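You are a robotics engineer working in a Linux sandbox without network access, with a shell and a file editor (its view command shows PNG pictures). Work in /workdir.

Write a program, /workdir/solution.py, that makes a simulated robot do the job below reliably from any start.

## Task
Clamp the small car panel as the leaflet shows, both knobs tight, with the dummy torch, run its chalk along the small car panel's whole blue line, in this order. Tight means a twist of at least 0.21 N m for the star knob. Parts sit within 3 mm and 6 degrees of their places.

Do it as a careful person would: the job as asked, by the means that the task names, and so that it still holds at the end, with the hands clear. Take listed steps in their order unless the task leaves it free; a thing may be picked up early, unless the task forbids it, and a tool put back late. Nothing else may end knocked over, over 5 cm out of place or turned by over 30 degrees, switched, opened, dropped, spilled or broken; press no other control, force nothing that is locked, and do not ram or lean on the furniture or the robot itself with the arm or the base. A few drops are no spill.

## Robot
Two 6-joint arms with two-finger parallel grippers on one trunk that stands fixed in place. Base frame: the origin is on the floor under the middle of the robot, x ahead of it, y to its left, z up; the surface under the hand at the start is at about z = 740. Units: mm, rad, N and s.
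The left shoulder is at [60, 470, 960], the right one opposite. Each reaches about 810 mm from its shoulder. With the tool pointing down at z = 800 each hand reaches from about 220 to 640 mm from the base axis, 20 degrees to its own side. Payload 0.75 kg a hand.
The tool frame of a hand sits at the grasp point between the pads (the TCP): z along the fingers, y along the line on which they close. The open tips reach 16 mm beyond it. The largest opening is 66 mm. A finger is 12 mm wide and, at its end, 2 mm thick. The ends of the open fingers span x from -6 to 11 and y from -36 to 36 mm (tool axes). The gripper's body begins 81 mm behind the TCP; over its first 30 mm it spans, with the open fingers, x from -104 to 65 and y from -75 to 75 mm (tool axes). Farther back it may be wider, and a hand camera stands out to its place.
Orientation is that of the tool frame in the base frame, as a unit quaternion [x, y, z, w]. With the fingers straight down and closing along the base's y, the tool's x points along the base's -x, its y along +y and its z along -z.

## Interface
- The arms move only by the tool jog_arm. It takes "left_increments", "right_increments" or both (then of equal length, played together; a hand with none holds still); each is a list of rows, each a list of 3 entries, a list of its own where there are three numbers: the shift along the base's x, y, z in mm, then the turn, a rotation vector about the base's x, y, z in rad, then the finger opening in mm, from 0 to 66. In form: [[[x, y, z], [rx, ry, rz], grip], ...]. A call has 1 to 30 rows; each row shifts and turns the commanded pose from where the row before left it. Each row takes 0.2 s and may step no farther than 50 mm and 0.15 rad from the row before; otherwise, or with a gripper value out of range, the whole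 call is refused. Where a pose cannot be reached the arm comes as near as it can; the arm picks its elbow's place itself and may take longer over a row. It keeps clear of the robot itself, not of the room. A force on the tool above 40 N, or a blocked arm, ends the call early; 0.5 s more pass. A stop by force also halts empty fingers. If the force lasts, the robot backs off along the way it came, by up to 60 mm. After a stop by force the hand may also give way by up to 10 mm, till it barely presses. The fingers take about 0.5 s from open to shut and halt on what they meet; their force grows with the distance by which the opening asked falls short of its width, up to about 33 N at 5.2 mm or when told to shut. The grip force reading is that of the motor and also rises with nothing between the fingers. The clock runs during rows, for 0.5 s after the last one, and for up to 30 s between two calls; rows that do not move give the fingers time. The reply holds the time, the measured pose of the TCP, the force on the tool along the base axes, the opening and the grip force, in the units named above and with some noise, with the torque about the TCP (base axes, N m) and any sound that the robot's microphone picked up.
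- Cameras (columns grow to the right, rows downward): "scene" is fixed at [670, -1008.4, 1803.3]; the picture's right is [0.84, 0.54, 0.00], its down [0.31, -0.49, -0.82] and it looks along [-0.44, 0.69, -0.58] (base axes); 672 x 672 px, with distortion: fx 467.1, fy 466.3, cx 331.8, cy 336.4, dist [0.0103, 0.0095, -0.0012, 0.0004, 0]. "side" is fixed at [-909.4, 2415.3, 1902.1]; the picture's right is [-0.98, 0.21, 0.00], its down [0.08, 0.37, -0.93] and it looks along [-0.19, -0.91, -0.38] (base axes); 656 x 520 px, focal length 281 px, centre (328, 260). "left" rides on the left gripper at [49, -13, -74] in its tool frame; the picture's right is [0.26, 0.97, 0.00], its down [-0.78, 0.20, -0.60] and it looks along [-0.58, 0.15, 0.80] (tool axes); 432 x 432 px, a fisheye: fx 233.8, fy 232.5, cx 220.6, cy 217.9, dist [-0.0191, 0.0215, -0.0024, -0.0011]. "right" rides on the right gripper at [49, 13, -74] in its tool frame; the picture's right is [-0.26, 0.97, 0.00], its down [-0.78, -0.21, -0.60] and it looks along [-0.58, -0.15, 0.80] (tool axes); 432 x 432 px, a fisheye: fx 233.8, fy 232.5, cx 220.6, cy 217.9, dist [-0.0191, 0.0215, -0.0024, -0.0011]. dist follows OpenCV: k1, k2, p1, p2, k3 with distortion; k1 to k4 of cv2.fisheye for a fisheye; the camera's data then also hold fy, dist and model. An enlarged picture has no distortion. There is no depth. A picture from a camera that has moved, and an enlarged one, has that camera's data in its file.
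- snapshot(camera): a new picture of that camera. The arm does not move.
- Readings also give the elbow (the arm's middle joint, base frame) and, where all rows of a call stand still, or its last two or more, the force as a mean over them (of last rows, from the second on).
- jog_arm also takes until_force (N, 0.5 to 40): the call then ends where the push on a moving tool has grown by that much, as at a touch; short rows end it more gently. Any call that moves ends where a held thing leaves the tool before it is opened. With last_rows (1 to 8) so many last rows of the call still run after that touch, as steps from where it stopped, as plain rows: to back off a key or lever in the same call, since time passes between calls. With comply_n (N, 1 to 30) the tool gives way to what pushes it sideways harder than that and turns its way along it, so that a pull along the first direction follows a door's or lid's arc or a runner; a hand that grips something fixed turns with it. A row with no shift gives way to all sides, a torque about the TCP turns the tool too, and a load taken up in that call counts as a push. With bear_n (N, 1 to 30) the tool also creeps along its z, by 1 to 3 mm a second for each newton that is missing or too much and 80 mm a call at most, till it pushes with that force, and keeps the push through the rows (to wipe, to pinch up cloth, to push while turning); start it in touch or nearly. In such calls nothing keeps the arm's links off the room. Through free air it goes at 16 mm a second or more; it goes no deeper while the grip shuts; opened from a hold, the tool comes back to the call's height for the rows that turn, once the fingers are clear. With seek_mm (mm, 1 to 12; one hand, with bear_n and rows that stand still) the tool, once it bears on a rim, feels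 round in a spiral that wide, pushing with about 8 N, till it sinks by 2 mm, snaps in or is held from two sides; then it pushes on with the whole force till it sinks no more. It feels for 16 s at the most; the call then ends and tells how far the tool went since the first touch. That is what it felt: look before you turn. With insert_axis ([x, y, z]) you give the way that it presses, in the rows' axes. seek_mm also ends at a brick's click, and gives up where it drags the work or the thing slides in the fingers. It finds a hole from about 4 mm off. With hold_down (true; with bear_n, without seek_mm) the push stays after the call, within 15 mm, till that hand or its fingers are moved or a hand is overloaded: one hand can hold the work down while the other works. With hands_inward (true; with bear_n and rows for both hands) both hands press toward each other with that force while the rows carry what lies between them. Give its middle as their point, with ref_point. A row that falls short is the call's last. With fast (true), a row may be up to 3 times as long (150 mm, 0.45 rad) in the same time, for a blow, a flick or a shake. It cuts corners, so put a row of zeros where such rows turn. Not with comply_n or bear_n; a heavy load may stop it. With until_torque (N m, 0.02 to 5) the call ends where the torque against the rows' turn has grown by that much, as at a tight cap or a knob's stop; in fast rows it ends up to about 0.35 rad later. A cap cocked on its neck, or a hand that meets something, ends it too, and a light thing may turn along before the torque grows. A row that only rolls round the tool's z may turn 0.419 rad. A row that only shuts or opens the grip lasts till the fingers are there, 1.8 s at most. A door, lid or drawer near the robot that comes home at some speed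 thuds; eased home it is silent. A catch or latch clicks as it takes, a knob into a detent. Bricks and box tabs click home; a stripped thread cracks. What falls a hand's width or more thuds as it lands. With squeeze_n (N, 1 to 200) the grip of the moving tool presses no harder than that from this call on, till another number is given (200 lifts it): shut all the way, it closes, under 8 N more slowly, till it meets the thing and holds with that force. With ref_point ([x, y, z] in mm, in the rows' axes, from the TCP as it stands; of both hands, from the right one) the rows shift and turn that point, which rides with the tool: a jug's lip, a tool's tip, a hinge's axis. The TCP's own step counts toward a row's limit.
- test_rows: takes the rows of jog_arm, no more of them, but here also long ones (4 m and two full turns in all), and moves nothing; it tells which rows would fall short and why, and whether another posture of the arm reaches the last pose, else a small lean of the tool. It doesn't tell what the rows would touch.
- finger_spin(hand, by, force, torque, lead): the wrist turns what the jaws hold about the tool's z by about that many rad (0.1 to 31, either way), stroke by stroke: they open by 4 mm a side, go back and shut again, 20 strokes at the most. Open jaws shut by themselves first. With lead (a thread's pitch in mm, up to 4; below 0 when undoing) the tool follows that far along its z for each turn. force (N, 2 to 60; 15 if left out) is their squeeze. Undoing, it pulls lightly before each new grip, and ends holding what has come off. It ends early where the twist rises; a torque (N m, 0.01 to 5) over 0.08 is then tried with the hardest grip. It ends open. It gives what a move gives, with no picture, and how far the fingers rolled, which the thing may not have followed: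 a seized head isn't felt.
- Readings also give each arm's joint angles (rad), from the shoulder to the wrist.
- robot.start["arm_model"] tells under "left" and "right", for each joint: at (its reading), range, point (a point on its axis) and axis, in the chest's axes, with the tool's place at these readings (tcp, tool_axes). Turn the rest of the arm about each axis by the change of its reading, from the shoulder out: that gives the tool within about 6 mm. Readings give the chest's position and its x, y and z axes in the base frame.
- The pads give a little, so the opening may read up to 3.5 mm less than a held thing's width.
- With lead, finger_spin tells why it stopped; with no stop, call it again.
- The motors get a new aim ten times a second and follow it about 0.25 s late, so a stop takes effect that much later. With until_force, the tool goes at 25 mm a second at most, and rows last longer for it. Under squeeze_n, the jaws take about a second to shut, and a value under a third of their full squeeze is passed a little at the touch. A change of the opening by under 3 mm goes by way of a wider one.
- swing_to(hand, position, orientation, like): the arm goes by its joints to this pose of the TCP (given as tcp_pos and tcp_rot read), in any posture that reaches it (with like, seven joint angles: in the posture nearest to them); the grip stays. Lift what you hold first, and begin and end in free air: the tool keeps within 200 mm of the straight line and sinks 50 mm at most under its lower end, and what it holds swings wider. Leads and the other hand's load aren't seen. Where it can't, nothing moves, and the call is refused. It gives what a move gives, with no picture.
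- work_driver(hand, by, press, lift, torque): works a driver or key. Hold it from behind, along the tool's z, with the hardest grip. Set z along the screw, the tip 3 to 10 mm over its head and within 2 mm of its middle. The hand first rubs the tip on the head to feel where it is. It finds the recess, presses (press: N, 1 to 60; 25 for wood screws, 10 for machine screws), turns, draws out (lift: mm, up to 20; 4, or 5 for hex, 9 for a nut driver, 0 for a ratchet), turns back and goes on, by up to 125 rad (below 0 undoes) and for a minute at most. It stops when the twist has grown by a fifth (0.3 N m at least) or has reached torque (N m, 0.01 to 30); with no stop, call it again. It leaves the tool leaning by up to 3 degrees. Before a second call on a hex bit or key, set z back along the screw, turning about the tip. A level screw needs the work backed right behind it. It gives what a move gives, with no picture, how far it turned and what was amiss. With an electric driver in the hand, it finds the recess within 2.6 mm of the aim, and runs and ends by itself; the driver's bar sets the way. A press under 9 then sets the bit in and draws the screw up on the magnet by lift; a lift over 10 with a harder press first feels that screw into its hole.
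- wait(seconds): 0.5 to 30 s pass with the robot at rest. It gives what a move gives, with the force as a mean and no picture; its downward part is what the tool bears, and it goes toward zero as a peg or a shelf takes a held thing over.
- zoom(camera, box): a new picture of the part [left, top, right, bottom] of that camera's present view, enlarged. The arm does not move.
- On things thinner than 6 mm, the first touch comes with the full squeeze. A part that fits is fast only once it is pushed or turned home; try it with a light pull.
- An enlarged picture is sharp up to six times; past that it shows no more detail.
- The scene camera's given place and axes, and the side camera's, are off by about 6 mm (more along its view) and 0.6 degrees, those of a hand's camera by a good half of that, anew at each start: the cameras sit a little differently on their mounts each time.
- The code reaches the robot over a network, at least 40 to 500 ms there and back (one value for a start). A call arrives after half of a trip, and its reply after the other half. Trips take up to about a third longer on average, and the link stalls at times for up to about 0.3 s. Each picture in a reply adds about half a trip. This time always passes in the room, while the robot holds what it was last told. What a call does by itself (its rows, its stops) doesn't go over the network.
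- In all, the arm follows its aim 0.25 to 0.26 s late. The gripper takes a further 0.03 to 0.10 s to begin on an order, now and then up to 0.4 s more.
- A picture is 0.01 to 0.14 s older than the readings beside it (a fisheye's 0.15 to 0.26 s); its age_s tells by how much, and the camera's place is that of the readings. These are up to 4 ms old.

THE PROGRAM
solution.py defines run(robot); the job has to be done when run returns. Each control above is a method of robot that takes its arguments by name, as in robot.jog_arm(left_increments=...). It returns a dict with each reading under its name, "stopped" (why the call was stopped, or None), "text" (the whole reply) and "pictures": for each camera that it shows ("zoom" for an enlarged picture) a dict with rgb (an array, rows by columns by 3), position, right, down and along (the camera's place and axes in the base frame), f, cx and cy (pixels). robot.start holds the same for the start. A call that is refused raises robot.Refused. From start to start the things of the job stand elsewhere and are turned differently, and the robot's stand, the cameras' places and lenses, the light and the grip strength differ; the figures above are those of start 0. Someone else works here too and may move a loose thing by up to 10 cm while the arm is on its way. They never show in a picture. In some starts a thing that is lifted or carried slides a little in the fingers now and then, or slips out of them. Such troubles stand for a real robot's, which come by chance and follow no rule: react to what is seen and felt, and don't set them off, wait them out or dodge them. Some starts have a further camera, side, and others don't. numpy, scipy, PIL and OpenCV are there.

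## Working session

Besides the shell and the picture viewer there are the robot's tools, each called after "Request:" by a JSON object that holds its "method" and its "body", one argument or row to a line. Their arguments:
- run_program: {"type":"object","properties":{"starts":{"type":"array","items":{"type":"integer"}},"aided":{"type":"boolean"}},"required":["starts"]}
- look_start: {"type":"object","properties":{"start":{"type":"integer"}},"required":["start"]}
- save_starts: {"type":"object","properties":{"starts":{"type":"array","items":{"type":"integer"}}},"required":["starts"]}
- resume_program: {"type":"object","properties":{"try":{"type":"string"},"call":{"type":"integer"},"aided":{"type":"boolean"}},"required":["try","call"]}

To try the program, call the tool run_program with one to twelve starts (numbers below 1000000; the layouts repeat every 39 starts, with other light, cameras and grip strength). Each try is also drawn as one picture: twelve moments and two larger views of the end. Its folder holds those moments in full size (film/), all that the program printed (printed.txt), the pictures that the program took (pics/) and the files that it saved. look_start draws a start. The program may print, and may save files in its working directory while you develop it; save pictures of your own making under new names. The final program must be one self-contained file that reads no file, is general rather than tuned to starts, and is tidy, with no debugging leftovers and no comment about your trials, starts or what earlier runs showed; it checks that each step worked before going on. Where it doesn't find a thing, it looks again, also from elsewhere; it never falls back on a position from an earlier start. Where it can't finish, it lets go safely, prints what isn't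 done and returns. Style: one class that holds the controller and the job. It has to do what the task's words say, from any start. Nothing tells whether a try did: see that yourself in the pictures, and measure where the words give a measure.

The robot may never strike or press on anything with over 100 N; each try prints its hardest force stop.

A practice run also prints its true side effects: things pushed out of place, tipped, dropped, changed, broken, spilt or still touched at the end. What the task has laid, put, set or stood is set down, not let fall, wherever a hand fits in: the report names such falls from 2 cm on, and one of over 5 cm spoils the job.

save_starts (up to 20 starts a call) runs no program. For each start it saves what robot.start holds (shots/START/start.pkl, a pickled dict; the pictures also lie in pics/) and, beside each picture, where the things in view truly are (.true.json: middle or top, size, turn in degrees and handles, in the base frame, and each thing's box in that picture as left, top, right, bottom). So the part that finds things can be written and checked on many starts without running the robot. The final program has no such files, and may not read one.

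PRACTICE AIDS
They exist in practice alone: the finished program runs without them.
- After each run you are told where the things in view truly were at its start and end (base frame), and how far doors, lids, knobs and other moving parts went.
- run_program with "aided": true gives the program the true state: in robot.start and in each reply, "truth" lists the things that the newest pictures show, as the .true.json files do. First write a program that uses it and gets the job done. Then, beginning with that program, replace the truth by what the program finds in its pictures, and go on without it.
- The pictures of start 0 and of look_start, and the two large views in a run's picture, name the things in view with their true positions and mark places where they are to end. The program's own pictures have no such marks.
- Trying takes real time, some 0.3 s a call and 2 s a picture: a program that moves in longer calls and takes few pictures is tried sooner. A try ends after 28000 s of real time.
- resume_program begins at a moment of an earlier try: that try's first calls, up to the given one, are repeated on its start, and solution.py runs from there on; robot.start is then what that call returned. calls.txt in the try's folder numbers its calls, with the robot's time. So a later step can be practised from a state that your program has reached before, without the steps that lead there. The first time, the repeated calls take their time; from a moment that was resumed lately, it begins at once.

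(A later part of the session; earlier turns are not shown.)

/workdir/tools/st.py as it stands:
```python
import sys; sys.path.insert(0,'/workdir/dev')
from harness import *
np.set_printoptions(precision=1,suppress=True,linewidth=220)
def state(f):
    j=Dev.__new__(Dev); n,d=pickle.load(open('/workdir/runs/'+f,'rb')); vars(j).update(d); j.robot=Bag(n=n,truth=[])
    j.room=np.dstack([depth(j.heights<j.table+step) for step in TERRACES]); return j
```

```bash
cd /workdir; ls; wc -l src/*; cat build.sh; cat dev/full.py; cat dev/drop.py; cat dev/harness.py
```

```text
build.sh
dev
pics
runs
shots
solution.py
src
src_031
src_035
start0
tmp
tools
   209 src/1_geom.py
   292 src/2_shapes.py
   165 src/3_vision.py
   127 src/4_maps.py
   129 src/5_motion.py
    83 src/6_calib.py
   197 src/7_find.py
   113 src/8_plan.py
   480 src/90_hands.py
    78 src/92_knob.py
    97 src/93_chalk.py
    39 src/94_work.py
  2009 total
cd /workdir; cat src/[0-9]*.py > dev/job.py
import sys; sys.path.insert(0,'/workdir/dev')
from harness import *
def run(robot):
    j=begin(robot)
    try: j.work()
    except Exception: traceback.print_exc(file=sys.stdout); print(traceback.format_exc().splitlines()[-1],file=sys.__stdout__); j.mark('error')
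import sys; sys.path.insert(0,'/workdir/dev')
from harness import *
from common import load_start
NAME={'jig rail':'rail','locating pin':'pin','small car panel':'panel','jig strap':'strap','thrust collar':'collar','star knob':'knob','dummy torch':'torch'}
def which(robot): return min(range(20),key=lambda s:norm(np.subtract(load_start(s)['left_tcp_pos'],robot.start['left_tcp_pos']))+norm(np.subtract(load_start(s)['right_tcp_pos'],robot.start['right_tcp_pos'])))
def arm_drop(j,rng):
    j.armed=None
    def follow(arm,route,pace=35.,rests=0):
        if j.armed and arm.held is not None and len(route)==3 and pace==25:
            f=rng.uniform(*j.armed); j.armed=None
            Job.follow(j,arm,[route[0],route[0]+f*(route[1]-route[0])],pace)
            j.trace('DROP',arm.held.kind,round(f,2),apply(j.tool(arm)@arm.in_hand,SHAPES[arm.held.kind].middle))
            j.set_grip(arm,min(66,HOLDS[arm.held.kind].width+5)); j.set_grip(arm,0)
            j.trace('NOT DROPPED')
        return Job.follow(j,arm,route,pace,rests)
    j.follow=follow
def targets(j,kind):
    if kind=='torch': return j.known('holder')[0].pose@spins('torch')
    return j.jig@np.concatenate([seat@spins(kind) for seat in j.free_seats(kind)])
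def trial(j,thing,span):
    kind=thing.kind; others=[t for t in j.known(kind) if t is not thing]
    try:
        if kind=='torch':
            top=j.jig@shift(*SEATS['panel'].place)@shift(z=DOME_TOP); plan=j.plan_chalk(thing,top); j.pick(plan); j.armed=span
            j.travel(plan.arm,j.pointing(plan.arm,apply(top,[0,0,22]),plan.tilts[3]))
        else:
            plan=j.choose([thing],targets(j,kind)); j.pick(plan); j.armed=span
            j.travel(plan.arm,within_reach(plan.arm,shift(z=SEATS[kind].entry+20 if plan.direct else 22)@plan.goal@inv(plan.arm.in_hand)))
    except LookupError as e: print(e)
    j.armed=None
    def again():
        j.recover(kind)
        for _ in range(4):
            t=[t for t in j.known(kind) if not any(t is o for o in others)][0]
            j.trace('FOUND',kind,t.stance,j.middle(t),round(float(lean(t.pose)),2),[(x['centre'],x.get('size'),x.get('tilt')) for x in j.robot.truth if NAME.get(x['name'])==kind])
            if t.seat is not None: return
            plan=j.choose([t],targets(j,kind)); j.pick(plan)
            if plan.direct: break
            j.set_down(plan.arm,plan.goal)
        if kind=='torch': j.insert(plan.arm,upright(plan.goal))
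        else: j.put_aside(plan.arm)
    for _ in range(3):
        try: j.empty_hands(); again(); j.trace('RECOVERED',kind); return
        except LookupError as e: print(e,'; trying again')
    raise RuntimeError('gave up')
def run(robot):
    s=which(robot); j=begin(robot); rng=np.random.default_rng(s)
    try:
        if s in NORMAL: return j.work()
        j.survey(); j.mark('parts'); arm_drop(j,rng); j.sweep=lambda *a:(_ for _ in()).throw(RuntimeError('not found near clue'))
        kinds=['knob','collar','pin','strap','torch','rail','panel']
        if s in BUILT:
            for k in('rail','pin','panel'): j.persist(j.mount,k)
            j.mark('panel'); kinds=['knob','collar','strap','knob','collar','torch']
        for kind in kinds:
            for n,thing in enumerate(j.known(kind)):
                if thing.seat is not None: continue
                try: trial(j,thing,(.75,1) if n==0 else (.1,.9))
                except Exception as e:
                    traceback.print_exc(file=sys.stdout); j.trace('FAILED',kind,e); PARTS[kind].count=len(j.known(kind)); j.clue=None
                    for a in j.arms:
                        if a.held is not None: j.let_go(a)
    except Exception: traceback.print_exc(file=sys.stdout); print(traceback.format_exc().splitlines()[-1],file=sys.__stdout__); j.mark('error')
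NORMAL=(5,8,13,18); BUILT=(2,3)
import sys,os,pickle,time,traceback,json,glob
sys.path[:0]=['/workdir/dev','/workdir/tools']
import job
from job import *
from common import save,mosaic
cv2.setNumThreads(1)
class Proxy:
    def __init__(s,robot): s.r=robot; s.start=robot.start; s.Refused=robot.Refused; s.n=0; s.rgb=None; s.truth=[]
    def __getattr__(s,name):
        def call(**k):
            s.n+=1; o=getattr(s.r,name)(**k)
            if o.get('pictures'): s.rgb=list(o['pictures'].values())[0]['rgb']
            if o.get('truth'): s.truth=o['truth']
            if o.get('stopped'): print('   [%d] STOP'%s.n,name,o['stopped'])
            if o.get('sound') or o.get('sounds'): print('   [%d] SOUND'%s.n,o.get('sound') or o.get('sounds'))
            return o
        return call
class Dev(Job):
    keep=True
    def trace(s,*w): print('%d %.0f'%(s.robot.n,s.readings['time']),*w)
    def picture(s,arm,box=None):
        p=Job.picture(s,arm,box); p.rgb=s.robot.rgb; p.n=s.robot.n; return p
    def show(s,tag,pictures,form,sight,screens):
        os.makedirs('dbg',exist_ok=True)
        for p in pictures:
            sc=648/p.rgb.shape[0]; f='dbg/%04d.jpg'%p.n
            im=getattr(p,'drawn',None)
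            if im is None: im=p.drawn=cv2.resize(p.rgb,None,fx=sc,fy=sc,interpolation=cv2.INTER_CUBIC)
            for x,y in (visible(p,form,sight.pose,screens).pixels+0.5)*sc-0.5: cv2.circle(im,(int(round(x*16)),int(round(y*16))),9,(255,0,255) if tag=='seat' else (0,255,0),-1,cv2.LINE_AA,4)
            cv2.putText(im,'%d %s %.2f'%(p.n,tag,sight.score),(4,40 if tag=='seat' else 20),0,.6,(255,255,0),2)
            save(f,im)
        if s.keep:
            slim=[Bag(**{**vars(p),'image':None,'grain':None,'hues':None,'drawn':None,'screens':None}) for p in pictures]
            name=[k for k,v in SHAPES.items() if v is form]
            for p in slim: p.arm=Bag(**{**vars(p.arm),'sample':None})
            pickle.dump(dict(pictures=slim,kind=name[0] if name else 'assembly',sight=sight,things=s.things,jig=s.jig,truth=s.robot.truth),open('dbg/%04d_%s.pkl'%(pictures[0].n,tag),'wb'))
    def slim(s): return {k:v for k,v in vars(s).items() if k not in('robot','room','cands') and not callable(v)}
    def take_stock(s,pictures,kinds):
        os.makedirs('dbg',exist_ok=True); keep=[a.sample for a in s.arms]
        P=[Bag(**{**vars(p),'image':None,'grain':None,'hues':None,'drawn':None,'screens':None}) for p in pictures]
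        for a in s.arms: a.sample=None
        pickle.dump((s.slim(),P,s.robot.truth),open('dbg/%04d_stock.pkl'%s.robot.n,'wb'))
        for a,k in zip(s.arms,keep): a.sample=k
        Job.take_stock(s,pictures,kinds)
    def mark(s,name):
        s.readings.update(s.robot.wait(seconds=0.5))
        pickle.dump((s.robot.n,s.slim()),open('mark_%s.pkl'%name,'wb'))
        s.trace('MARK',name,'real %.0f cpu %.0f'%(time.time()-T0,time.process_time()))
def begin(robot,state=None):
    global T0; T0=time.time()
    sys.stdout=open('log.txt','w',buffering=1); np.set_printoptions(precision=1,suppress=True,linewidth=200)
    p=Proxy(robot)
    if state is None: return Dev(p)
    j=Dev.__new__(Dev); p.n,d=pickle.load(open('/workdir/runs/'+state,'rb')); vars(j).update(d); j.robot=p
    j.room=np.dstack([depth(j.heights<j.table+step) for step in TERRACES])
    print('resume: time',robot.start.get('time'),'saved',j.readings['time'])
    return j
def steps(j,todo):
    try:
        for name,f in todo: f(); j.mark(name)
    except Exception: traceback.print_exc(file=sys.stdout); print(traceback.format_exc().splitlines()[-1],file=sys.__stdout__); j.mark('error')
```

```bash
cd /workdir; sh build.sh; python3 tools/lint.py dev/job.py | head -30; timeout 500 python3 tools/sv.py 035_start7 035_start18 2>&1 | cut -c1-200 | tail -30
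```

```text
unused globals ['run', 'unproject']
unused methods ['__init__']
unknown self {'mark'} set never read ['why', 'cands']
shift shadows {'y', 'x'}
inverse shadows {'y', 'x'}
hand_balls shadows {'y', 'x'}
circle shadows {'y', 'x'}
level shadows {'outline'}
edge shadows {'piece'}
rim shadows {'outline'}
ring shadows {'y', 'x'}
cone shadows {'y', 'x'}
prism shadows {'outline', 'y', 'x', 'piece'}
jig_shape shadows {'y', 'x'}
pin shadows {'x'}
blue_line shadows {'x'}
dome shadows {'y', 'x'}
strap_shape shadows {'outline'}
knob_shape shadows {'outline'}
is_tight shadows {'twist'}
project shadows {'y', 'x'}
hidden shadows {'rate'}
outline shadows {'y', 'x'}
patch shadows {'y', 'x'}
picture shadows {'box'}
spot shadows {'level', 'y', 'x'}
proposals unused {'number'}
free_seats shadows {'x'}
free_places shadows {'y', 'x'}
sweep shadows {'y', 'x'}
Traceback (most recent call last):
  File "/workdir/tools/sv.py", line 14, in <module>
    j.map_ground(P); j.take_stock(P,PARTS); T=truth(int(run.split('start')[1])%39)
                     ~~~~~~~~~~~~^^^^^^^^^
  File "/workdir/dev/job.py", line 1200, in take_stock
    self.things.append(self.new_thing('holder', shift(*foot, self.ground[cell_of(foot)])))
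                       ~~~~~~~~~~~~~~^^^^^^^^^^^^^^^^^^^^^^^^^^^^^^^^^^^^^^^^^^^^^^^^^^^^
  File "/workdir/dev/job.py", line 1015, in new_thing
    return Bag(kind=kind, pose=pose, stance=stance_of(kind, pose), seat=seat, fallen=self.surveyed, merit=0, tight=False)
                                            ~~~~~~~~~^^^^^^^^^^^^
  File "/workdir/dev/job.py", line 477, in stance_of
    for way in PARTS[kind].stances])
               ~~~~~^^^^^^
KeyError: 'holder'
```

```bash
cd /workdir; cat src/90_hands.py
```

```text
    # ------------------------------------------------------------ going about

    def travel(self, arm, goal):
        """Take a hand to a pose, with the other arm out of its way."""
        for _ in range(3):
            for other in self.arms:
                if other.jolted or other is not arm and not other.parked:
                    self.park(other)
            arm.parked, arm.bias = False, np.zeros(3)
            trouble = self.follow(arm, self.route(arm, goal), 35 if arm.held is None else 25, rests=2)
            if not trouble:
                return
        self.failures.append(goal)
        raise LookupError(f'the {arm.name} arm was stopped on its way: {trouble}')

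    def park(self, arm):
        self.follow(arm, self.route(arm, self.rest_pose(arm)))
        self.swing(arm, self.rest_pose(arm))
        arm.parked = True

    def look_at(self, arm, point, height, tilt, side=0.0, roll=0.0):
        """A picture of a point on the bench, taken with the hand at a height over it."""
        for tilt in np.arange(tilt, 1.1, 0.05):
            pose = facing(arm, [*point[:2], self.table], tilt, side, roll)
            pose = pose @ shift(z=height / pose[2, 2])
            if norm(wrist(arm, pose)) < 585:
                break
        arm.grip = OPEN
        self.travel(arm, within_reach(arm, pose))
        return self.picture(arm)

    def sweep(self, arm, roll=0.0):
        return [self.look_at(arm, [x, y * arm.side], 225, tilt, roll=roll) for x, y, tilt in
                ((340, 480, 0), (580, 500, 0.3), (580, 240, 0.3), (500, 30, 0.35), (340, 0, 0.2), (340, 240, 0.1))]

    def survey(self):
        """Look over the bench, learn how the arms and their cameras truly stand, and find the parts."""
        pictures, self.jig = [], None
        for arm in self.arms:
            self.swing(arm, self.rest_pose(arm))
            arm.parked = True
        for arm in self.arms:
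            views, tips = self.sweep(arm), []
            for opening in (24, 45, OPEN):
                self.set_grip(arm, opening)
                tips.append(self.picture(arm, [*(views[0].centre - [95, 107]), *(views[0].centre + [95, 83])]))
            self.find_mount(arm, views + tips)
            for roll in (0, 1.2, -1.2):
                if self.jig is None:
                    views += self.sweep(arm, roll) if roll else []
                    self.find_jig([self.register(view) for view in views])
            if self.jig is None:
                raise RuntimeError('the trim jig is nowhere to be seen')
            for angles in ((0.45, -0.3, -2.2), (0.6, 0.35, -1.1), (0.45, 0, 0), (0.6, -0.35, 1.1), (0.45, 0.3, 2.2)):
                views.append(self.look_at(arm, self.jig[:3, 3], 205, *angles))
            pictures += views
            self.calibrate(pictures, (0, np.pi) if arm is self.arms[0] else (0,))
            self.learn_colours(arm, [self.register(view) for view in views[-5:]])
        self.calibrate(pictures)
        self.map_ground([self.register(picture) for picture in pictures])
        self.take_stock(pictures, PARTS)
        self.surveyed, self.clue = True, None

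    # ------------------------------------------------------------ fine moves

    def pressure(self, arm):
        """The upward force on a hand, and how far the hand stands above its commanded place."""
        return np.array([self.reading(arm, 'ft_force')[Z], self.read_tool(arm)[Z, 3] - arm.command[Z, 3]])

    def hover(self, arm, pose, point, tolerance, play=0.2 * np.eye(3)):
        """Go to a pose nearby till a point of the hand is in line.

        Each correction backs the motors off and comes in again, so that friction holds the joints as on the way down.
        """
        aim = within_reach(arm, tipped(arm, pose, point, play))
        way = gap(self.tool(arm), aim)
        if norm(way * [1, 1, 1, 200, 200, 200]) > 8:
            self.follow(arm, [motor_joints(arm, within_reach(arm, shift(z=z) @ aim)) for z in (max(-way[Z] - 8, 3), 3)], 15)
        sense = np.sign(motor_joints(arm, shift(z=-14) @ aim) - motor_joints(arm, aim))
        sense[0] = 1
        for count in range(7):
            joints = motor_joints(arm, tipped(arm, shift(*arm.bias) @ aim, point, play, REACH + 2))
            self.send(arm, [forward(arm, joints + lead(joints, share * sense, self.load(arm)))
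                            for share in (-1.6, -1.6, -0.1, 0.87)])
            arm.sense = sense
            miss = apply(pose, point) - apply(self.tool(arm), point)
            self.trace('  hover', miss @ self.bearings(arm), arm.bias @ self.bearings(arm), gap(self.tool(arm), pose)[3:] * 57)  #DBG
            if norm(miss * [1, 1, 0.15]) < tolerance + 0.06 * count:
                return
            arm.bias = np.clip(arm.bias + miss * max(0.9 - 0.3 * count, 0.4), -9, 9)

    def bearings(self, arm):  #DBG
        return turn(Z, inverse(arm, self.tool(arm))[0])[:3, :3]  #DBG

    def rise(self, arm, height, pace=8.0):
        self.follow(arm, [motor_joints(arm, within_reach(arm, shift(z=z) @ self.tool(arm), REACH + 6))
                          for z in np.linspace(0, height, int(height / pace) + 2)[1:]], rests=2)

    @staticmethod
    def steer(arm, point, move):
        """The command that moves a point of the hand sideways by the wrist, which has no friction, and down by the arm."""
        centre, start = apply(arm.command, [[0, 0, -HAND], point])
        swing = np.array([-move[Y], move[X], 0]) / min(start[Z] - centre[Z], -80)
        command = shift(*centre) @ twist(np.r_[0, 0, 0, swing]) @ shift(*-centre) @ arm.command
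        return shift(z=min(start[Z] + move[Z] - apply(command, point)[Z], 0)) @ command

    def lower(self, arm, point, goal, step, guided=0.0):
        """Steer a point of the hand down to a goal, or till something holds it up.

        Over the last, guided, millimetres it is left to find its own way, and a wiggle is tried against friction.
        """
        axes = turn(Z, inverse(arm, self.tool(arm))[0])
        free, stuck = [self.pressure(arm)], np.inf
        for _ in range(40):
            miss = goal - apply(self.tool(arm), point)
            force, lag = self.pressure(arm) - np.median(free, 0)
            self.trace('  lower', miss @ self.bearings(arm), np.r_[force, lag], self.reading(arm, 'ft_force') @ self.bearings(arm))  #DBG
            rest = -miss[Z]
            commands = [self.steer(arm, point, np.r_[np.clip(0.85 * miss[:2], -2, 2) * (rest > guided), -min(step, rest)])]
            if force > 3 and lag > 1.5 or lag > 7:
                if not 7 < rest < min(guided, stuck - 1.5):
                    return
                stuck, commands = rest, shift(*apply(axes, WIGGLE).T) @ arm.command
            elif force < 1.5 and lag < 2.5:
                free.append(self.pressure(arm))
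            if rest < 0.7 or self.send(arm, commands):
                return

    # ------------------------------------------------------------ taking things

    def lose(self, thing, point, words):
        """Forget where a thing is, note where to look for it, and raise LookupError."""
        self.things = [other for other in self.things if other is not thing]
        self.clue = point
        raise LookupError(f'the {thing.kind} {words}')

    def mind_load(self, arm):
        if arm.held is not None and self.reading(arm, 'width') < 0.55 * HOLDS[arm.held.kind].width:
            thing, arm.held = arm.held, None
            self.lose(thing, apply(self.tool(arm), PINCH[:3, 3]), 'left the fingers')

    def follow_clue(self, kind):
        """Look for a missing part in the seats near the clue, then round the clue."""
        point, self.clue, pictures = self.clue, None, []
        arm = min(self.arms, key=lambda arm: norm(point - arm.shoulder) + 150 * arm.parked)
        for seat in self.free_seats(kind) if SEATS[kind].place else ():
            thing = self.new_thing(kind, self.jig @ seat, seat)
            if self.missing(kind) and norm(thing.pose[:2, 3] - point[:2]) < 75 and self.inspect(arm, thing):
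                self.things.append(thing)
        for angles in ((0.1, 0, 0), (0.3, 0.3, 1.3), (0.3, -0.3, -1.3)):
            if self.missing(kind):
                self.clue = None
                pictures.append(self.look_at(arm, point, 190, *angles))
                self.take_stock(pictures, [kind])

    def recover(self, kind):
        """Find the missing parts of a kind, by the clues and by looking all over the bench."""
        sweeps = [(arm, roll) for roll in (0.9, -0.9) for arm in sorted(self.arms, key=lambda arm: arm.parked)]
        for sweep in [None, *sweeps]:
            if sweep and self.missing(kind):
                self.take_stock(self.sweep(*sweep), [kind])
            for _ in range(2):
                if self.clue is not None and self.missing(kind):
                    self.follow_clue(kind)
            self.clue = None
        if self.missing(kind):
            raise RuntimeError(f'a {kind} is nowhere to be seen')

    def locate(self, arm, thing, reach):
        """Look at a loose thing from close by and correct its pose. Raises LookupError if it is not there."""
        form = SHAPES[thing.kind]
        self.pause()
        picture = self.picture(arm)
        screens = self.screens(picture, self.middle(thing), thing)
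        sight = self.spot(picture, thing, reach, 0.4 * reach / form.radius, screens)
        self.show('locate', [picture], form, sight, screens)  #DBG
        if form.radius < 50:
            zoom = self.close_up(picture, apply(sight.pose, form.middle), form.radius + 8)
            doubt = looseness(thing, [2, 2, 0.3], 2.5 if leans(thing) else 0.6)
            sight = fit([picture, zoom], form, sight.pose, doubt, (1.5, 1, 0.6, 0.35), screens)
            self.show('locate', [zoom], form, sight, screens)  #DBG
        self.trace('locate', thing.kind, round(sight.score, 2), gap(thing.pose, sight.pose) * [1, 1, 1, 57, 57, 57])  #DBG
        if sight.score < 0.45:
            self.lose(thing, self.middle(thing), 'is not where it was')
        thing.pose = sight.pose

    def straddle(self, plan):
        """Bring the open fingers round a thing. Gives the point on it where they should meet."""
        arm, thing = plan.arm, plan.thing
        pinch = apply(plan.take, PINCH[:3, 3])
        tips = apply(thing.pose @ plan.take, hand_balls(gape(thing.kind))[:, :3])
        overlap = apply(thing.pose, SHAPES[thing.kind].corners)[:, Z].max() - tips[:, Z].min()
        arm.grip = gape(thing.kind)
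        self.travel(arm, within_reach(arm, shift(z=overlap + 37) @ settled(thing) @ plan.take))
        self.locate(arm, thing, 12)
        for _ in range(3):
            self.hover(arm, shift(z=overlap + 7) @ settled(thing) @ plan.take, PINCH[:3, 3], 1.8)
            self.locate(arm, thing, 4)
            goal = apply(thing.pose, pinch)
            if norm((goal - apply(self.tool(arm), PINCH[:3, 3]))[:2]) < 3:
                break
        self.lower(arm, PINCH[:3, 3], goal, 4)
        if apply(self.tool(arm), PINCH[:3, 3])[Z] - goal[Z] > min(overlap - 1, 6):
            self.back_off(arm, f'the fingers were held up beside the {thing.kind}')
        return goal

    def back_off(self, arm, words):
        """Note a hand's pose as one to avoid, rise from it, and raise LookupError."""
        self.failures.append(self.tool(arm))
        self.rise(arm, 30, 5)
        raise LookupError(words)

    def grasp(self, plan):
        arm, thing = plan.arm, plan.thing
        goal = self.straddle(plan)
        self.set_grip(arm, 0)
        if self.reading(arm, 'width') > HOLDS[thing.kind].width + 2:
            self.set_grip(arm, gape(thing.kind))
            self.back_off(arm, f'the fingers shut on more than the {thing.kind}')
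        offset = apply(inv(self.tool(arm) @ PINCH), goal) * [1, 0, 1]
        arm.held, arm.in_hand = thing, shift(*offset) @ inv(plan.hold)
        arm.taken = arm.in_hand
        self.trace('gripped', self.reading(arm, 'width'), apply(inv(self.tool(arm) @ PINCH), goal))  #DBG

    def pick(self, plan):
        self.grasp(plan)
        self.rise(plan.arm, 75 if plan.thing.kind == 'torch' else 20, 6)
        self.check_hold(plan.arm, [self.picture(plan.arm)])

    def push_over(self, thing):
        """Straddle a part that lies on its side and push its upper edge over. Raises LookupError to have it found anew."""
        half, _, height = SHAPES[thing.kind].corners.max(0)
        side = np.sign(thing.pose[Z, X])
        yaw, tilt = grid(ACROSS, around(80))
        top = shift(side * (half - 6), 0, height / 2) @ turn(Y, side * np.pi / 2)
        takes = top @ turn(Z, yaw) @ turn(Y, np.pi - tilt) @ inv(PINCH)
        costs = np.array([self.effort(arm, thing, settled(thing), takes, 30) for arm in self.arms])
        if np.isinf(costs.min()):
            raise RuntimeError(f'no hand can right the {thing.kind}')
        arm, take = self.arms[costs.min(1).argmin()], takes[costs.min(0).argmin()]
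        self.straddle(Bag(arm=arm, thing=thing, take=take))
        sweep = -thing.pose[:2, Z] * (gape(thing.kind) / 2 + height)
        self.follow(arm, [motor_joints(arm, within_reach(arm, shift(*sweep) @ self.tool(arm)))], 5, rests=2)
        self.rise(arm, 40)
        self.lose(thing, self.middle(thing), 'lay on its side')

    def check_hold(self, arm, pictures):
        """See how the held thing lies in the fingers. It may have swung or slid since it was taken."""
        kind, tool = arm.held.kind, self.tool(arm)
        firmness = inv(spread([1.5, 0.6, 1.5], [0.03, 0.1, 0.03], inv(arm.taken) @ PINCH))
        for axis in HOLDS[kind].steady:
            firmness[3 + axis, 3 + axis] += 1e6
        screens = self.screens(pictures[0], apply(tool, arm.in_hand[:3, 3]))
        starts = [shift(z=slide) @ tool @ PINCH @ turn(Y, swing) @ inv(PINCH) @ arm.in_hand
                  for slide, swing in ((0, 0), (-4, 0), (3, 0), (0, -0.13), (0, 0.13))] + [tool @ arm.taken]
        sights = [fit(pictures, SHAPES[kind], tool @ arm.taken, inv(firmness), np.geomspace(2.5, 0.2, 6), screens, start)
                  for start in starts]
        sight = max(sights, key=lambda one: one.found * one.score ** 3)
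        self.show('held', pictures, SHAPES[kind], sight, screens)  #DBG
        self.trace('held', kind, round(sight.score, 2), untwist(inv(tool @ PINCH) @ sight.pose @ inv(arm.taken) @ PINCH) * [1, 1, 1, 57, 57, 57], 'w', self.reading(arm, 'width'), [s is sight for s in sights].index(True))  #DBG
        arm.in_hand = inv(tool) @ sight.pose

    # ------------------------------------------------------------ placing things

    def guide_screens(self, arm, tool, mouth):
        """What may hide the guide of the held part: that part, and the things that stand higher."""
        return [(SHAPES[arm.held.kind], tool @ arm.in_hand)] + [
            (form, pose) for form, pose in self.solids()[1:] if apply(pose, form.corners)[:, Z].max() > mouth[Z, 3] + 5]

    def vantage(self, arm, pose, guide, mouth):
        """A pose near a given one from which the held part's guide shows best, and steeply."""
        best = 0, within_reach(arm, shift(z=25) @ pose)
        for radius, angle, height in zip(*grid((15, 30, 50), around(12), (0, 25))):
            tool = shift(radius * np.cos(angle), radius * np.sin(angle), height) @ pose
            if np.isinf(strain(arm, tool)) or self.gaps(arm, tool[None], self.hand(arm), self.table).min() < 8:
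                continue
            view = Bag(**{**vars(arm.sample), 'pose': tool @ arm.mount,
                          'screens': [(finger_shape(self.reading(arm, 'width')), tool)]})
            screens = self.guide_screens(arm, tool, mouth)
            shown = min(len(visible(view, guide, mouth @ shift(*miss), screens).points) for miss in circle(0, 0, 4, 3))
            ray = view.pose[:3, 3] - mouth[:3, 3]
            best = max(best, (shown * ray[Z] / norm(ray) / (150 + radius + 2 * height), tool), key=lambda option: option[0])
        return best[1]

    def sight_guide(self, arm, guide, mouth):
        """Where the held part's guide truly is: roughly by the whole jig, then by itself in a close-up."""
        pictures = [self.picture(arm)]
        screens = [(SHAPES[arm.held.kind], self.tool(arm) @ arm.in_hand), *self.solids()[1:]]
        doubt = spread([4, 4, 0.7], 0.008, inv(self.jig) @ mouth)
        jig = max((fit(pictures, SHAPES['jig'], self.jig, doubt, np.geomspace(blur, 0.6, 6), screens) for blur in (8, 3)),
                  key=lambda one: one.score)
        prior = mouth  #DBG
        if jig.score > 0.55:
            mouth = upright(jig.pose @ inv(self.jig) @ mouth)
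        if guide.radius < 100:
            pictures.append(self.close_up(pictures[0], mouth[:3, 3], max(32, 0.8 * guide.radius)))
        self.check_hold(arm, pictures)
        screens = self.guide_screens(arm, self.tool(arm), mouth)
        moves = shift(*grid(*[np.linspace(-1, 1, 25) * (2.5 if jig.score > 0.55 else 6)] * 2))
        guess = mouth @ moves[rate(pictures[-1], guide, mouth, moves, screens).argmax()]
        sight = fit(pictures[-1:], guide, guess, spread([1, 1, 0.5], [1e-4, 1e-4, 0.005]), (0.7, 0.5, 0.3), screens)
        self.show('seat', pictures, guide, sight, screens)  #DBG
        self.trace('guide', round(sight.score, 2), int(sight.found), untwist(inv(mouth) @ sight.pose)[:3], 'jig', round(jig.score, 2), untwist(inv(prior) @ mouth)[:3])  #DBG
        return sight.pose if sight.score > 0.48 else mouth

    def let_go(self, arm):
        thing, arm.held = arm.held, None
        thing.pose = self.tool(arm) @ arm.in_hand
        thing.stance = stance_of(thing.kind, thing.pose)
        self.set_grip(arm, gape(thing.kind))
        self.rise(arm, 45)

    def set_down(self, arm, pose):
        """Put the held thing on a free place."""
        middle, arm.held.seat = SHAPES[arm.held.kind].middle, None
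        self.travel(arm, within_reach(arm, shift(z=22) @ pose @ inv(arm.in_hand)))
        self.check_hold(arm, [self.picture(arm)])
        self.hover(arm, shift(z=9) @ pose @ inv(arm.in_hand), apply(arm.in_hand, middle), 4)
        self.lower(arm, apply(arm.in_hand, middle), apply(pose, middle) - [0, 0, 4], 3, 7)
        self.let_go(arm)

    def put_aside(self, arm):
        """Set the held thing down on the handiest free place, as near level as the hand can hold it."""
        thing = arm.held
        numbers = {1} if thing.kind == 'torch' else {0, thing.stance}
        places = np.concatenate([self.free_places(thing, number).reshape(-1, 4, 4) for number in numbers])
        slip = untwist(inv(PINCH) @ arm.in_hand @ inv(arm.taken) @ PINCH)
        for share in np.linspace(1, 0, 5):
            hold = inv(PINCH @ twist(share * slip) @ inv(PINCH) @ arm.taken)
            costs = self.effort(arm, thing, places, hold[None], 30)
            if np.isfinite(costs).any():
                return self.set_down(arm, places[costs.argmin()] @ hold @ arm.in_hand)
        self.set_down(arm, settled(thing) @ inv(arm.taken) @ arm.in_hand)

    def approach(self, arm, home):
        """Carry the held part to its guide. Gives its home, corrected by what is seen there."""
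        fitting = SEATS[arm.held.kind]
        mouth = self.jig @ shift(*apply(inv(self.jig) @ home, [0, fitting.hole, fitting.entry]))
        above = shift(z=fitting.entry + 20) @ home @ inv(arm.in_hand)
        above = within_reach(arm, tipped(arm, above, arm.in_hand[:3, 3], self.jig[:3, :3] * fitting.tip))
        if fitting.guide is None:
            self.travel(arm, above)
            self.check_hold(arm, [self.picture(arm)])
            return home
        self.travel(arm, self.vantage(arm, above, fitting.guide, mouth))
        return self.sight_guide(arm, fitting.guide, mouth) @ inv(mouth) @ home

    def measure(self, arm, home):
        """How high the held part's hole, its origin and its lowest corner stand over their home."""
        self.check_hold(arm, [self.picture(arm)])
        kind, miss = arm.held.kind, inv(home) @ self.tool(arm) @ arm.in_hand
        self.trace('inserted', kind, apply(miss, [0, SEATS[kind].hole, 0]) - [0, SEATS[kind].hole, 0], untwist(miss)[3:] * 57, 'entry', round(SEATS[kind].entry, 1))  #DBG
        return apply(miss, [0, SEATS[kind].hole, 0])[Z], miss[Z, 3], apply(miss, SHAPES[kind].corners)[:, Z].min()

    def line_up(self, arm, aim, height, tolerance):
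        """Hold a part at a height over an aim, tilted against the way it would swing and jam. Gives its hole."""
        fitting, grip = SEATS[arm.held.kind], apply(inv(arm.in_hand), PINCH[:3, 3])[Y]
        moment = 2.7 * (fitting.hole - grip) + self.load(arm) * grip
        pose = shift(z=height) @ aim @ shift(y=fitting.hole) @ turn(X, -np.clip(moment / 2500, -0.035, 0.035))
        hole = arm.in_hand @ shift(y=fitting.hole)
        self.hover(arm, pose @ inv(hole), hole[:3, 3], tolerance, 2 * self.jig[:3, :3] * fitting.tip)
        return hole[:3, 3]

    def enter(self, arm, home):
        """Peck round its guide till the held part goes on. Raises LookupError if it will not."""
        fitting = SEATS[arm.held.kind]
        ray = (self.tool(arm) @ arm.mount - home @ shift(y=fitting.hole))[:2, 3]
        for aim in shift(*apply(turn(Z, np.arctan2(ray[Y], ray[X])), level(PECKS, 0)).T) @ home:
            hole = self.line_up(arm, aim, fitting.entry + 6, 1.6)
            self.lower(arm, hole, apply(aim, [0, fitting.hole, fitting.entry - 6]), 1.5, 5)
            if self.measure(arm, home)[0] < fitting.entry - 3.2:
                return
            if lean(inv(arm.taken) @ arm.in_hand) > 0.35:
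                break
        self.failures.append(home @ inv(arm.in_hand))
        self.back_off(arm, f'the {arm.held.kind} would not go on')

    def slide(self, arm, home):
        """Slide the held part down its guide as far as it will go, easing it when it jams, and let go."""
        fitting = SEATS[arm.held.kind]
        hole = apply(arm.in_hand, [0, fitting.hole, 0])
        inward = np.sign(apply(inv(arm.in_hand), PINCH[:3, 3])[Y] / 2 - fitting.hole)
        for easing in [*EASINGS, None]:
            self.lower(arm, hole, apply(home, [0, fitting.hole, -4]), 4, fitting.entry + 4)
            height, origin, lowest = self.measure(arm, home)
            if height > fitting.entry - 2:
                self.back_off(arm, f'the {arm.held.kind} came off its guide')
            if max(height, origin) < fitting.slide or lowest < 2 or easing is None:
                return self.let_go(arm)
            hole = self.line_up(arm, home @ shift(easing[X], easing[Y] * inward), height + 3, np.inf)

    def insert(self, arm, home):
        home = self.approach(arm, home)
        self.enter(arm, home)
        self.slide(arm, home)

    def inspect(self, arm, thing):
        """Whether a part is seen in its seat, or hanging on its stud, from here or from elsewhere.

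        If so, its pose is corrected.
        """
        form, seat = PIN_HEAD if thing.kind == 'pin' else SHAPES[thing.kind], self.pose_of(thing)
        fitting = SEATS[thing.kind]
        heights = np.arange(0, fitting.entry - 6, 2.0) if fitting.hole else np.zeros(1)
        droops = np.minimum(heights / 137, fitting.hole / 30 / np.minimum(fitting.entry - heights, 20))
        hangs = shift(0, fitting.hole, heights) @ turn(X, droops) @ shift(y=-fitting.hole)
        slides = shift(*grid(*[np.linspace(-5, 5, 11 if fitting.hole else 21)] * 2))
        moves = (slides[:, None] @ hangs @ lobes(thing.kind)).reshape(-1, 4, 4)
        for roll in (None, 1.2, -1.2):
            picture = self.picture(arm) if roll is None else self.look_at(arm, seat[:3, 3], 130, 0.2, roll=roll)
            screens = self.screens(picture, self.middle(thing), thing)
            if form.radius < 30:
                picture = self.close_up(picture, apply(seat, form.middle), 30)
            guess = seat @ moves[rate(picture, form, seat, moves, screens).argmax()]
            sight = fit([picture], form, guess, spread([1.5, 1.5, 0.5], 0.02), (1.5, 1, 0.5, 0.3), screens)
            self.show('part', [picture], form, sight, screens)  #DBG
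            self.trace('inspect', thing.kind, round(sight.score, 2), gap(seat, sight.pose) * [1, 1, 1, 57, 57, 57])  #DBG
            if sight.score > 0.48 and lean(inv(guess) @ sight.pose) < 0.06 and norm(gap(seat, sight.pose)[:2]) < 6.5:
                thing.pose = sight.pose
                return True
        return False

    def choose(self, things, targets):
        for slanting in (False, True):
            plan = min((self.plan(thing, targets, slanting) for thing in things), key=lambda plan: plan.cost)
            if plan.cost < 8 or not HOLDS[plan.thing.kind].slant:
                break
        if not np.isfinite(plan.cost):
            raise RuntimeError(f'no hand can bring the {plan.thing.kind} to its place')
        self.trace('== plan', plan.thing.kind, plan.arm.name, round(plan.cost, 1), 'tilt', round(np.degrees(-np.arcsin(plan.hold[2, 0]))), (untwist(plan.take @ inv(plan.hold))[3:] * 57).round().tolist(), plan.thing.pose[:3, 3], plan.thing.stance, plan.goal[:3, 3], plan.direct)  #DBG
        return plan

    def bring(self, kind, targets):
        """Take a loose part to one of some poses, if need be by way of a place where it can be held better."""
        for _ in range(5):
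            loose = [thing for thing in self.known(kind) if thing.seat is None]
            for thing in loose:
                if PARTS[kind].stances[thing.stance].better is None:
                    self.push_over(thing)
            plan = self.choose(loose, targets)
            self.pick(plan)
            if plan.direct:
                self.insert(plan.arm, upright(plan.goal))
                return plan
            self.set_down(plan.arm, plan.goal)
        raise RuntimeError(f'no hand can bring the {kind} to its place')

    def press_home(self, thing):
        """Take a part that hangs above its seat and slide it down. Raises LookupError if it stays up."""
        for _ in range(3):
            if thing.pose[Z, 3] - self.pose_of(thing)[Z, 3] < 7:
                return
            plan = self.choose([thing], self.pose_of(thing)[None])
            self.grasp(plan)
            home = upright(thing.pose)
            home[Z, 3] = self.pose_of(thing)[Z, 3]
            self.line_up(plan.arm, home, self.measure(plan.arm, home)[0] + 3, np.inf)
            self.slide(plan.arm, home)
            self.confirm(plan.arm, thing)
        raise LookupError(f'the {thing.kind} hangs above its seat')

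    def confirm(self, arm, thing):
        if not self.inspect(arm, thing):
            self.lose(thing, self.middle(thing), 'is not in its seat')

    def mount(self, kind):
        """Put the parts of a kind in their seats on the jig."""
        self.recover(kind)
        for thing in self.known(kind):
            if thing.seat is not None:
                self.press_home(thing)
        while self.free_seats(kind):
            plan = self.bring(kind, self.jig @ np.concatenate([seat @ spins(kind) for seat in self.free_seats(kind)]))
            plan.thing.seat = upright(inv(self.jig) @ plan.goal)
            self.confirm(plan.arm, plan.thing)
            self.press_home(plan.thing)

    def show(self, *data):  #DBG
        pass  #DBG
  #DBG
```

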